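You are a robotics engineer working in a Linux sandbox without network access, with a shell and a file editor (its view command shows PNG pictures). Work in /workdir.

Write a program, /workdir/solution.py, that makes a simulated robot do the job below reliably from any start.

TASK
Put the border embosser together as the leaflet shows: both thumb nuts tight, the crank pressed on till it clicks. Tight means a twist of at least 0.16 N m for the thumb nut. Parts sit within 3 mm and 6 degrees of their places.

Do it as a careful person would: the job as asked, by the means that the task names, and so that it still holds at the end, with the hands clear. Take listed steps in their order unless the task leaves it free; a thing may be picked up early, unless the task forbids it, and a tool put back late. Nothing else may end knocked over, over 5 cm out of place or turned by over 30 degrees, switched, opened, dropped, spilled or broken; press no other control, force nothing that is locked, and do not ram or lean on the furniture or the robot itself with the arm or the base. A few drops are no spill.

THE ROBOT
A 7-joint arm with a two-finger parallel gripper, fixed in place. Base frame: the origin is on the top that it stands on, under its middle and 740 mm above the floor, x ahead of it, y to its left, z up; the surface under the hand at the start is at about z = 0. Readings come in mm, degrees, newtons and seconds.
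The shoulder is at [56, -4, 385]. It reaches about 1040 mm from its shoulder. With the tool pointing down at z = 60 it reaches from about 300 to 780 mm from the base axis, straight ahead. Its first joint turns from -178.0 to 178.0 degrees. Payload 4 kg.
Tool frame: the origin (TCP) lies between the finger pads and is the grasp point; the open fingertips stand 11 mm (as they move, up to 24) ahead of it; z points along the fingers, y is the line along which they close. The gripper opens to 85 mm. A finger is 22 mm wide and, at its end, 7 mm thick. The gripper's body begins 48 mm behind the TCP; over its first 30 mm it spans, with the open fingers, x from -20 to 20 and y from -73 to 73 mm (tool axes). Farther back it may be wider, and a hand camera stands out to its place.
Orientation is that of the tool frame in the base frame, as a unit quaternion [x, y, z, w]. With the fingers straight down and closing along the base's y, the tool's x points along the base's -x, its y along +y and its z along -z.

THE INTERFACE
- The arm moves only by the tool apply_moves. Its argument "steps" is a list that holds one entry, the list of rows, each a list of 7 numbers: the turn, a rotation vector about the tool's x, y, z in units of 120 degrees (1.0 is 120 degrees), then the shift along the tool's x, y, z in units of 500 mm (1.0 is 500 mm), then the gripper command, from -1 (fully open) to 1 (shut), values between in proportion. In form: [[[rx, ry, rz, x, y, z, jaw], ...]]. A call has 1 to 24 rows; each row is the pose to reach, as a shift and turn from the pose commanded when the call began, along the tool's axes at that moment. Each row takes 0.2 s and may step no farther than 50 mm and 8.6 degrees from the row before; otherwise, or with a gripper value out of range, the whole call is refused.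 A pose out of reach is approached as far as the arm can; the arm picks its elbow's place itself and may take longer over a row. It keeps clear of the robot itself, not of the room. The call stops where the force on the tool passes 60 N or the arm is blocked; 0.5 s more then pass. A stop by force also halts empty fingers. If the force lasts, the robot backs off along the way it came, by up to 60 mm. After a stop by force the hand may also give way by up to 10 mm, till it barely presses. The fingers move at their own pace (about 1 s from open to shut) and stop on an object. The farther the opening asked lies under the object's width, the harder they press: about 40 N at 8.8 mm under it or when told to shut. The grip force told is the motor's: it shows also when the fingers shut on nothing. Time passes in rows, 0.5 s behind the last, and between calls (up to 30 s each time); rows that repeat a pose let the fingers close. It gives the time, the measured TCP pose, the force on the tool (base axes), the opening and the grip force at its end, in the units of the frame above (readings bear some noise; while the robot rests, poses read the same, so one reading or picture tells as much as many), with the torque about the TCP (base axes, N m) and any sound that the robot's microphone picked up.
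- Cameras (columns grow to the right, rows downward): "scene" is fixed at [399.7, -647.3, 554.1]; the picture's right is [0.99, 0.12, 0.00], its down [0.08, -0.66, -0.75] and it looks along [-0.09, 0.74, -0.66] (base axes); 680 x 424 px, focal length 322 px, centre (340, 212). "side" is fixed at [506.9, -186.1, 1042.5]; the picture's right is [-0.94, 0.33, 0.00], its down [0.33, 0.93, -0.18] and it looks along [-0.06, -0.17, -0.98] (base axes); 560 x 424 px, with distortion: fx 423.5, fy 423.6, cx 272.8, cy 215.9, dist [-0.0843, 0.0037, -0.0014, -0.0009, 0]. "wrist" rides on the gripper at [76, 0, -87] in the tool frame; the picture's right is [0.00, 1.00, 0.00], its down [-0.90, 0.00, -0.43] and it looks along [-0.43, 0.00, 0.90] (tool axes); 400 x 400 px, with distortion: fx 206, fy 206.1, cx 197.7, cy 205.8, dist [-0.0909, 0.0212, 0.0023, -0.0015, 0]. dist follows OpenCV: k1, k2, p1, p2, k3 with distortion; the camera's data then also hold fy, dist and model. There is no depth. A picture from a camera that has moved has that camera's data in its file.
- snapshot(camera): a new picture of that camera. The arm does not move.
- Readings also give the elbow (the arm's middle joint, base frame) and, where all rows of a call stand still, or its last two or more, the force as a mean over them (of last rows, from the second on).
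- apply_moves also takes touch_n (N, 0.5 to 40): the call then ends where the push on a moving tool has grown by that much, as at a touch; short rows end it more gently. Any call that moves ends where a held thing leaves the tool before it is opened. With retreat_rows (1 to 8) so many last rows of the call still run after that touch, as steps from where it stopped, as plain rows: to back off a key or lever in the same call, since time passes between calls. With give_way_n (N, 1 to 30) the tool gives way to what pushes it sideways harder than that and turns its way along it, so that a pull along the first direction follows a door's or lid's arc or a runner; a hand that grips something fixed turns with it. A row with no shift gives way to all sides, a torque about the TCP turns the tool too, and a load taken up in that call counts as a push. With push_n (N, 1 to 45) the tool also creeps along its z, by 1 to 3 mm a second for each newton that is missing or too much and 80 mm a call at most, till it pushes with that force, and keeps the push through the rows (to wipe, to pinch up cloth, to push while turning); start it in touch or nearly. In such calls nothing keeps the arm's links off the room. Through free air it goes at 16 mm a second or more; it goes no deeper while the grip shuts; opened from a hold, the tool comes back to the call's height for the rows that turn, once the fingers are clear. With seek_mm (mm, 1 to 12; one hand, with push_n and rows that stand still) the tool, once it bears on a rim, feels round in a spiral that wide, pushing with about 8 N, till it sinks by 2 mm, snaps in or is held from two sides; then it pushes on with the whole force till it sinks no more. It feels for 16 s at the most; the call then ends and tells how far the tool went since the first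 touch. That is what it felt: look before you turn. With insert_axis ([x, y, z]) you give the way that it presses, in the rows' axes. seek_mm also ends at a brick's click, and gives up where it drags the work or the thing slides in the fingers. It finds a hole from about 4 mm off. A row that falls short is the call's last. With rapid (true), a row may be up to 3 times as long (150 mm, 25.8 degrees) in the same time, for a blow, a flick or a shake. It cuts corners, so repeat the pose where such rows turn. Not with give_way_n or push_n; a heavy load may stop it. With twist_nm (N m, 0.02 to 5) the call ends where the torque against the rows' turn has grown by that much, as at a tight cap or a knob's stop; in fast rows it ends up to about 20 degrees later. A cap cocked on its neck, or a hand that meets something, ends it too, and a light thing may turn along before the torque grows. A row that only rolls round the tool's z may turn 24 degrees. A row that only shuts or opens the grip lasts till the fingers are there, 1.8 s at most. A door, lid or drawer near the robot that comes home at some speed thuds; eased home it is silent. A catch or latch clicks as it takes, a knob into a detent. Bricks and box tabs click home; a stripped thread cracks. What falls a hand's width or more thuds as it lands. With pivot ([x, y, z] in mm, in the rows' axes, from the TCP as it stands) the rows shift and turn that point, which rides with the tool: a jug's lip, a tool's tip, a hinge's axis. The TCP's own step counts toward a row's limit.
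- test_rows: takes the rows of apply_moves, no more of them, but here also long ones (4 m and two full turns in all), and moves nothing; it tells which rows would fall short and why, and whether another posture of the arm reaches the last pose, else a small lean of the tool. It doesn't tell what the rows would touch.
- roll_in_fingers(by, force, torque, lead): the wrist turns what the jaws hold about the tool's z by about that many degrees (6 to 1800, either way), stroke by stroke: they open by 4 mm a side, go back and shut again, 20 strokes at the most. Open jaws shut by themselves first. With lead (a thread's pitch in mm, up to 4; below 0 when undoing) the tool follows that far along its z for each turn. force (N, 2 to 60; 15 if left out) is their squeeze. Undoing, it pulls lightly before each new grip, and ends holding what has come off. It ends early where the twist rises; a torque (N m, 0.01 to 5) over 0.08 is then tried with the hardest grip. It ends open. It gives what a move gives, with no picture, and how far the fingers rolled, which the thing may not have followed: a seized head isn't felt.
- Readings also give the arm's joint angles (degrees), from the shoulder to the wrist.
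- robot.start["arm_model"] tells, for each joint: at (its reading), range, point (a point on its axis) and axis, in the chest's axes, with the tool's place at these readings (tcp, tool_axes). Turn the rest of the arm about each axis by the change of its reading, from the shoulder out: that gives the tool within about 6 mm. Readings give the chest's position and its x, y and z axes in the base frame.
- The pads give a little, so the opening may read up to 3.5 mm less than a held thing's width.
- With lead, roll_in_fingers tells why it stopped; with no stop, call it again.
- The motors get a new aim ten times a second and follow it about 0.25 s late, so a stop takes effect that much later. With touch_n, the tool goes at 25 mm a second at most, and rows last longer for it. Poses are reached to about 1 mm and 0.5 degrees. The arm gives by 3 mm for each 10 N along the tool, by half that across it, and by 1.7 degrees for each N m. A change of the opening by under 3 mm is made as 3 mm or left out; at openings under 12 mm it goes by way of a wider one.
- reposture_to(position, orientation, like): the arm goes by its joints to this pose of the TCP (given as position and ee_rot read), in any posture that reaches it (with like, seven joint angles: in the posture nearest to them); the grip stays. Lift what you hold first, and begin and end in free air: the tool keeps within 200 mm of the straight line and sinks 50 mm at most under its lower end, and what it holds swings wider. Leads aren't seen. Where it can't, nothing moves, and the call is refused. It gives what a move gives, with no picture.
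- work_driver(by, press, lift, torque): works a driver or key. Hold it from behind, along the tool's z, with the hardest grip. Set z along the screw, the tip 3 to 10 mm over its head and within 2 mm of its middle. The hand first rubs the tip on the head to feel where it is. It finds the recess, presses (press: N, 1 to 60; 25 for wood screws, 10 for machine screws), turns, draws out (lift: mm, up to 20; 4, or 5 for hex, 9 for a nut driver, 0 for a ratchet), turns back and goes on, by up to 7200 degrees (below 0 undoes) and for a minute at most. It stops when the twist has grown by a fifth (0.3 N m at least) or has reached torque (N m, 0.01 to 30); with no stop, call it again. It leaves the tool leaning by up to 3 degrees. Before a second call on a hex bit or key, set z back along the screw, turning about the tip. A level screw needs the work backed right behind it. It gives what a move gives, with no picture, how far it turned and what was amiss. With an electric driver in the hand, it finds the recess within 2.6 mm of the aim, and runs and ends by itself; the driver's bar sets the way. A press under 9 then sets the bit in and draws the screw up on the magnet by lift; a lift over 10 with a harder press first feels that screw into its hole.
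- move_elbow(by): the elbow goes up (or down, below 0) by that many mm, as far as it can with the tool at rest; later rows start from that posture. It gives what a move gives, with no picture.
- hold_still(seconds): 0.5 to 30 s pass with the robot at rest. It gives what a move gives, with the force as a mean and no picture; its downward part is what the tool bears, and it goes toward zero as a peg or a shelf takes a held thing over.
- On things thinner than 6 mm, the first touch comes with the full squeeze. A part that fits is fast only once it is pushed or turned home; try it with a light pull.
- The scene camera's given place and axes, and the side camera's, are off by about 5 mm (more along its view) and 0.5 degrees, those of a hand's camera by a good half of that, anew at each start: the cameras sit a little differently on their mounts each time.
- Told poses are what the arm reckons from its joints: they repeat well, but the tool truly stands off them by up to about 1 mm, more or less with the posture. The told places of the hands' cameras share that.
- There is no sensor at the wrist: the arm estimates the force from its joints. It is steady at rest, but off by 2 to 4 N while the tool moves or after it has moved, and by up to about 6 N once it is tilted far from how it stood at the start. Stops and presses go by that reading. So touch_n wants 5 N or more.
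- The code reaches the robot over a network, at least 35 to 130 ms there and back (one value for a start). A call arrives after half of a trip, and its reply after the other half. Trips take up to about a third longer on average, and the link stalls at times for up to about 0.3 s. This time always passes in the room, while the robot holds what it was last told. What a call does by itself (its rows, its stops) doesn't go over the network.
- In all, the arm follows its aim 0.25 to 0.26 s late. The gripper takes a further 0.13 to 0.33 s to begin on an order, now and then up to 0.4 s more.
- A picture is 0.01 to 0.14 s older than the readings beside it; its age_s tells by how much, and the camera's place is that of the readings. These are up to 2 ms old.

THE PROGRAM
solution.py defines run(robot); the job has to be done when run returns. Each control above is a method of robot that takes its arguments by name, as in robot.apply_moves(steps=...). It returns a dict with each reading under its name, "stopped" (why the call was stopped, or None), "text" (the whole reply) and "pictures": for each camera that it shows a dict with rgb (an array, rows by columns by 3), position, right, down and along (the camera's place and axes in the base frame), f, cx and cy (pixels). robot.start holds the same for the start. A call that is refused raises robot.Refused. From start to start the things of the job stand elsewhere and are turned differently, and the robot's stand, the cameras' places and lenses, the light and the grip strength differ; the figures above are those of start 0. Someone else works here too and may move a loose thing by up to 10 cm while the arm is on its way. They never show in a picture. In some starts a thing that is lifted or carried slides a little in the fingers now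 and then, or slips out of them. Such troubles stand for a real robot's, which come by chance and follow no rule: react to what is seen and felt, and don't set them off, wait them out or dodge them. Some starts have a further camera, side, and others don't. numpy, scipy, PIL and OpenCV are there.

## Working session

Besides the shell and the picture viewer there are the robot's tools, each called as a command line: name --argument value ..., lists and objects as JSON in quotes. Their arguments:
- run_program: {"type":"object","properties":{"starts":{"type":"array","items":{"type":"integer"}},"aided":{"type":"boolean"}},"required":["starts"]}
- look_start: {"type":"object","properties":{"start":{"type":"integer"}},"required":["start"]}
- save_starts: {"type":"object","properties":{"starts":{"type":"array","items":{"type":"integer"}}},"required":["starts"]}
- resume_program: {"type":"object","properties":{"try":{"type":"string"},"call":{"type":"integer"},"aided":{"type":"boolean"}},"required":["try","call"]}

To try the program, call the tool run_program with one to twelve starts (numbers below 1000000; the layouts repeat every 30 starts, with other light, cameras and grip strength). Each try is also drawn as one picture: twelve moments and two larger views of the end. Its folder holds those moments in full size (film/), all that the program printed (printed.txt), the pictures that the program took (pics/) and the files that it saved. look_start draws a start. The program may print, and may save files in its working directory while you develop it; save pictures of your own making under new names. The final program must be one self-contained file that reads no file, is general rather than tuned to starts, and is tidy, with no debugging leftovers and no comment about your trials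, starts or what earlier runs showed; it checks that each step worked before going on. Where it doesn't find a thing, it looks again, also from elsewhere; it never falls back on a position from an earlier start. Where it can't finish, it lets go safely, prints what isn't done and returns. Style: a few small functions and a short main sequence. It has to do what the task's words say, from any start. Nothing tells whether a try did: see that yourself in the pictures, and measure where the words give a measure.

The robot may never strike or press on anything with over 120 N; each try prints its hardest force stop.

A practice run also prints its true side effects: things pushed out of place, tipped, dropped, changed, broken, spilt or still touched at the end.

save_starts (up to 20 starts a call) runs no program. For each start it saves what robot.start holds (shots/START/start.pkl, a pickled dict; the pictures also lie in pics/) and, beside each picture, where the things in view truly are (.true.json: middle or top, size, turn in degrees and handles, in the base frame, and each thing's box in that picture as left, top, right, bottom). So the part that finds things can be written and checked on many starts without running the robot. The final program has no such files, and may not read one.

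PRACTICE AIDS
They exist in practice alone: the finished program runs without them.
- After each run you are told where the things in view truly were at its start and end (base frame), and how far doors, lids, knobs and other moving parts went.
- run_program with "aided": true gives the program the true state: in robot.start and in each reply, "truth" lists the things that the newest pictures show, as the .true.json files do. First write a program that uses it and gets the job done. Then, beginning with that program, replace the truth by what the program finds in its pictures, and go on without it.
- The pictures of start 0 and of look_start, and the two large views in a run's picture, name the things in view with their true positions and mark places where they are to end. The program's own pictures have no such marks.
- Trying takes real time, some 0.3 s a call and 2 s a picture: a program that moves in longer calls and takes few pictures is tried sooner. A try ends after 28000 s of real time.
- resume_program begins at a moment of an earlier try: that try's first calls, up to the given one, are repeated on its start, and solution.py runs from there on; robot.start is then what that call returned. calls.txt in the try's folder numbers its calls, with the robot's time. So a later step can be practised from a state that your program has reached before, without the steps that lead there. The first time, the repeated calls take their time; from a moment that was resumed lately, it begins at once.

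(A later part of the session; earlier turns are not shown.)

View /workdir/v/a.png

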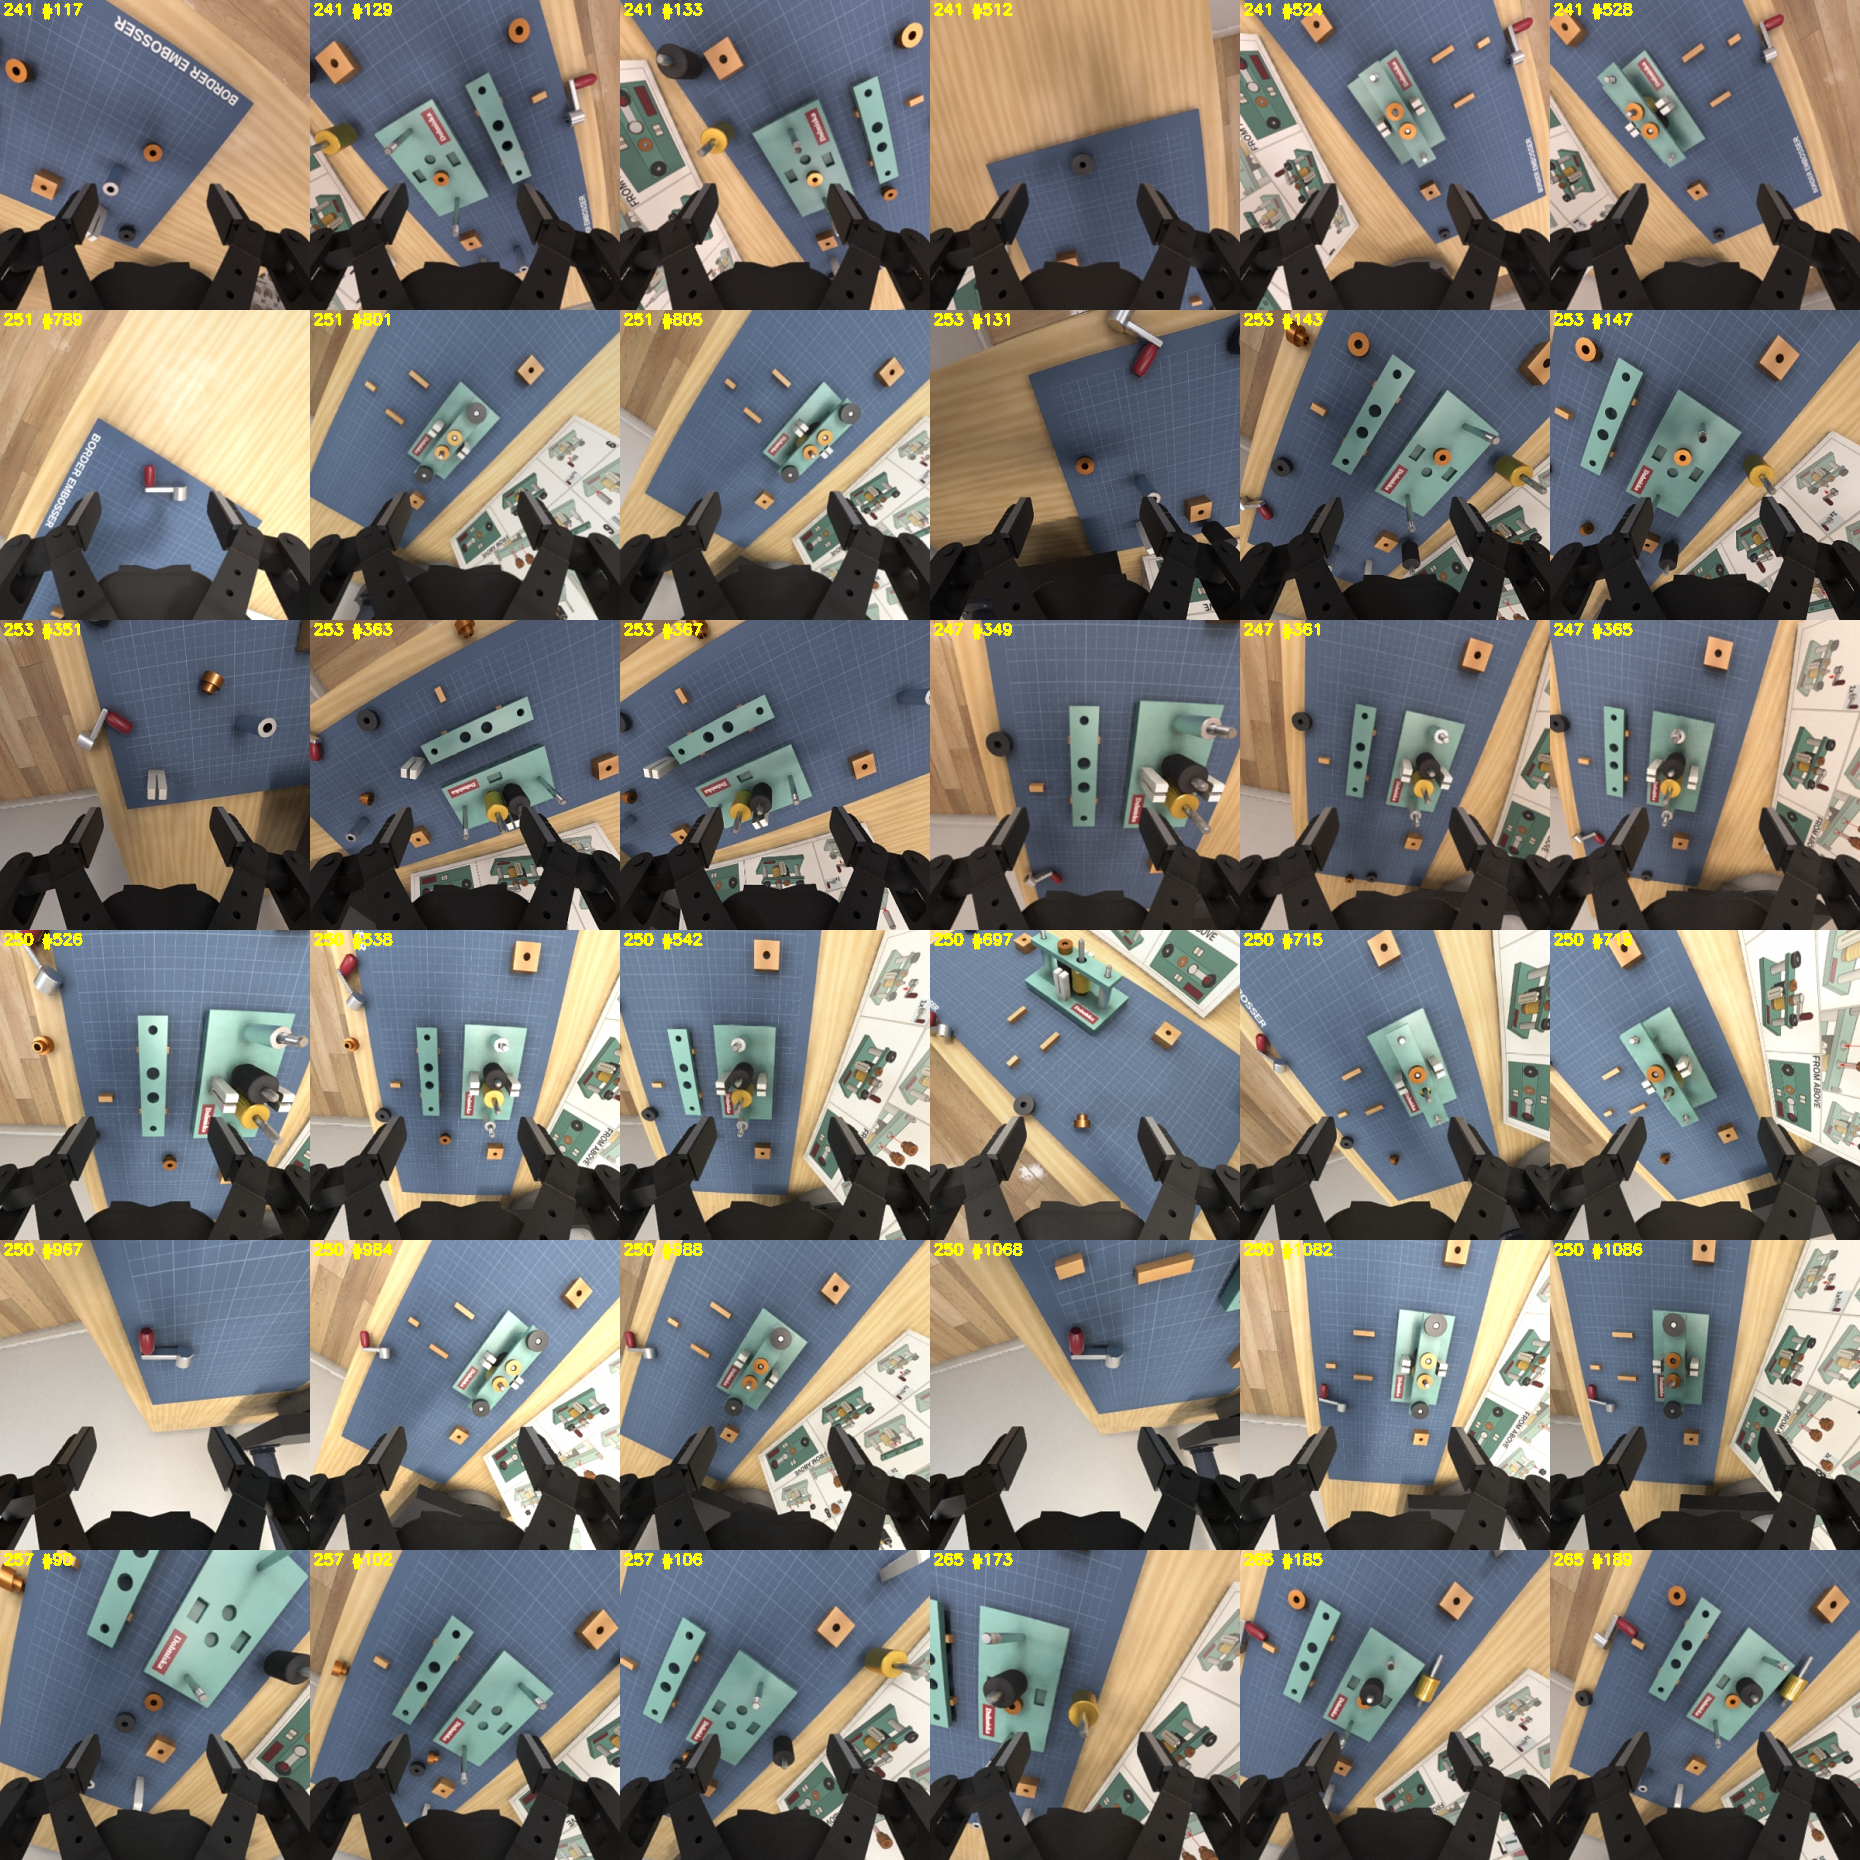

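View /workdir/v/b.png

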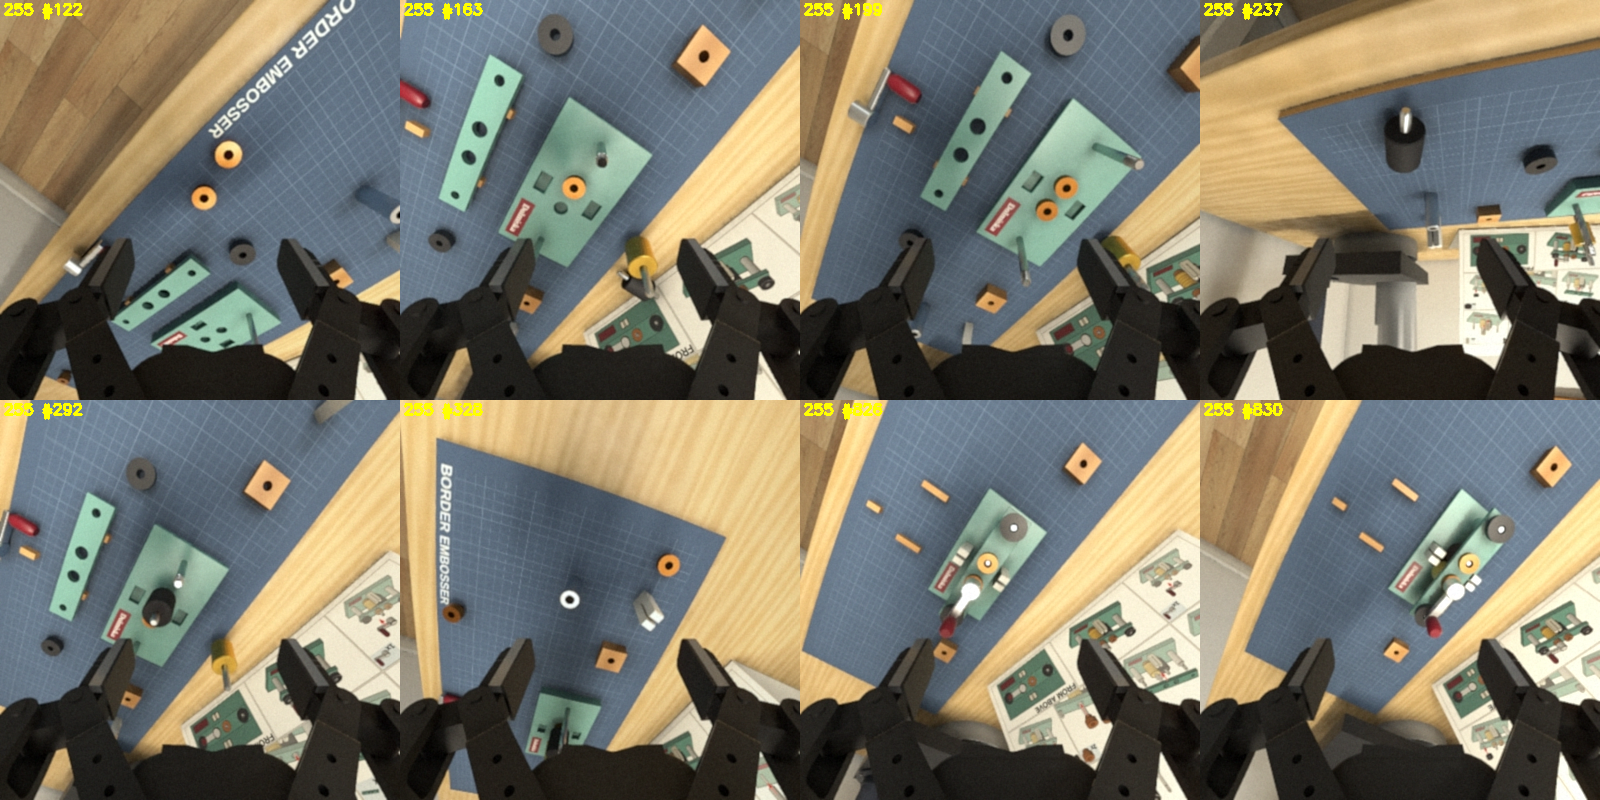

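```bash
cd /workdir && md5sum solution.py old/solution_038.py runs/038_start241/solution.py runs/039_start270/solution.py && grep -c "pickle\|truth\|open(" solution.py; tail -12 solution.py
```

```text
8144528a7545646a5a43a95d40fbff97  solution.py
8144528a7545646a5a43a95d40fbff97  old/solution_038.py
8144528a7545646a5a43a95d40fbff97  runs/038_start241/solution.py
8144528a7545646a5a43a95d40fbff97  runs/039_start270/solution.py
0
    raise Failed("the parts do not stay in their places")


def run(robot):
    worker = Worker(robot)
    try:
        worker.get_ready()
        assemble(worker)
    except (Failed, robot.Refused) as error:
        print("The embosser is not finished:", error)
    if worker.table:
        worker.stand_back()
```

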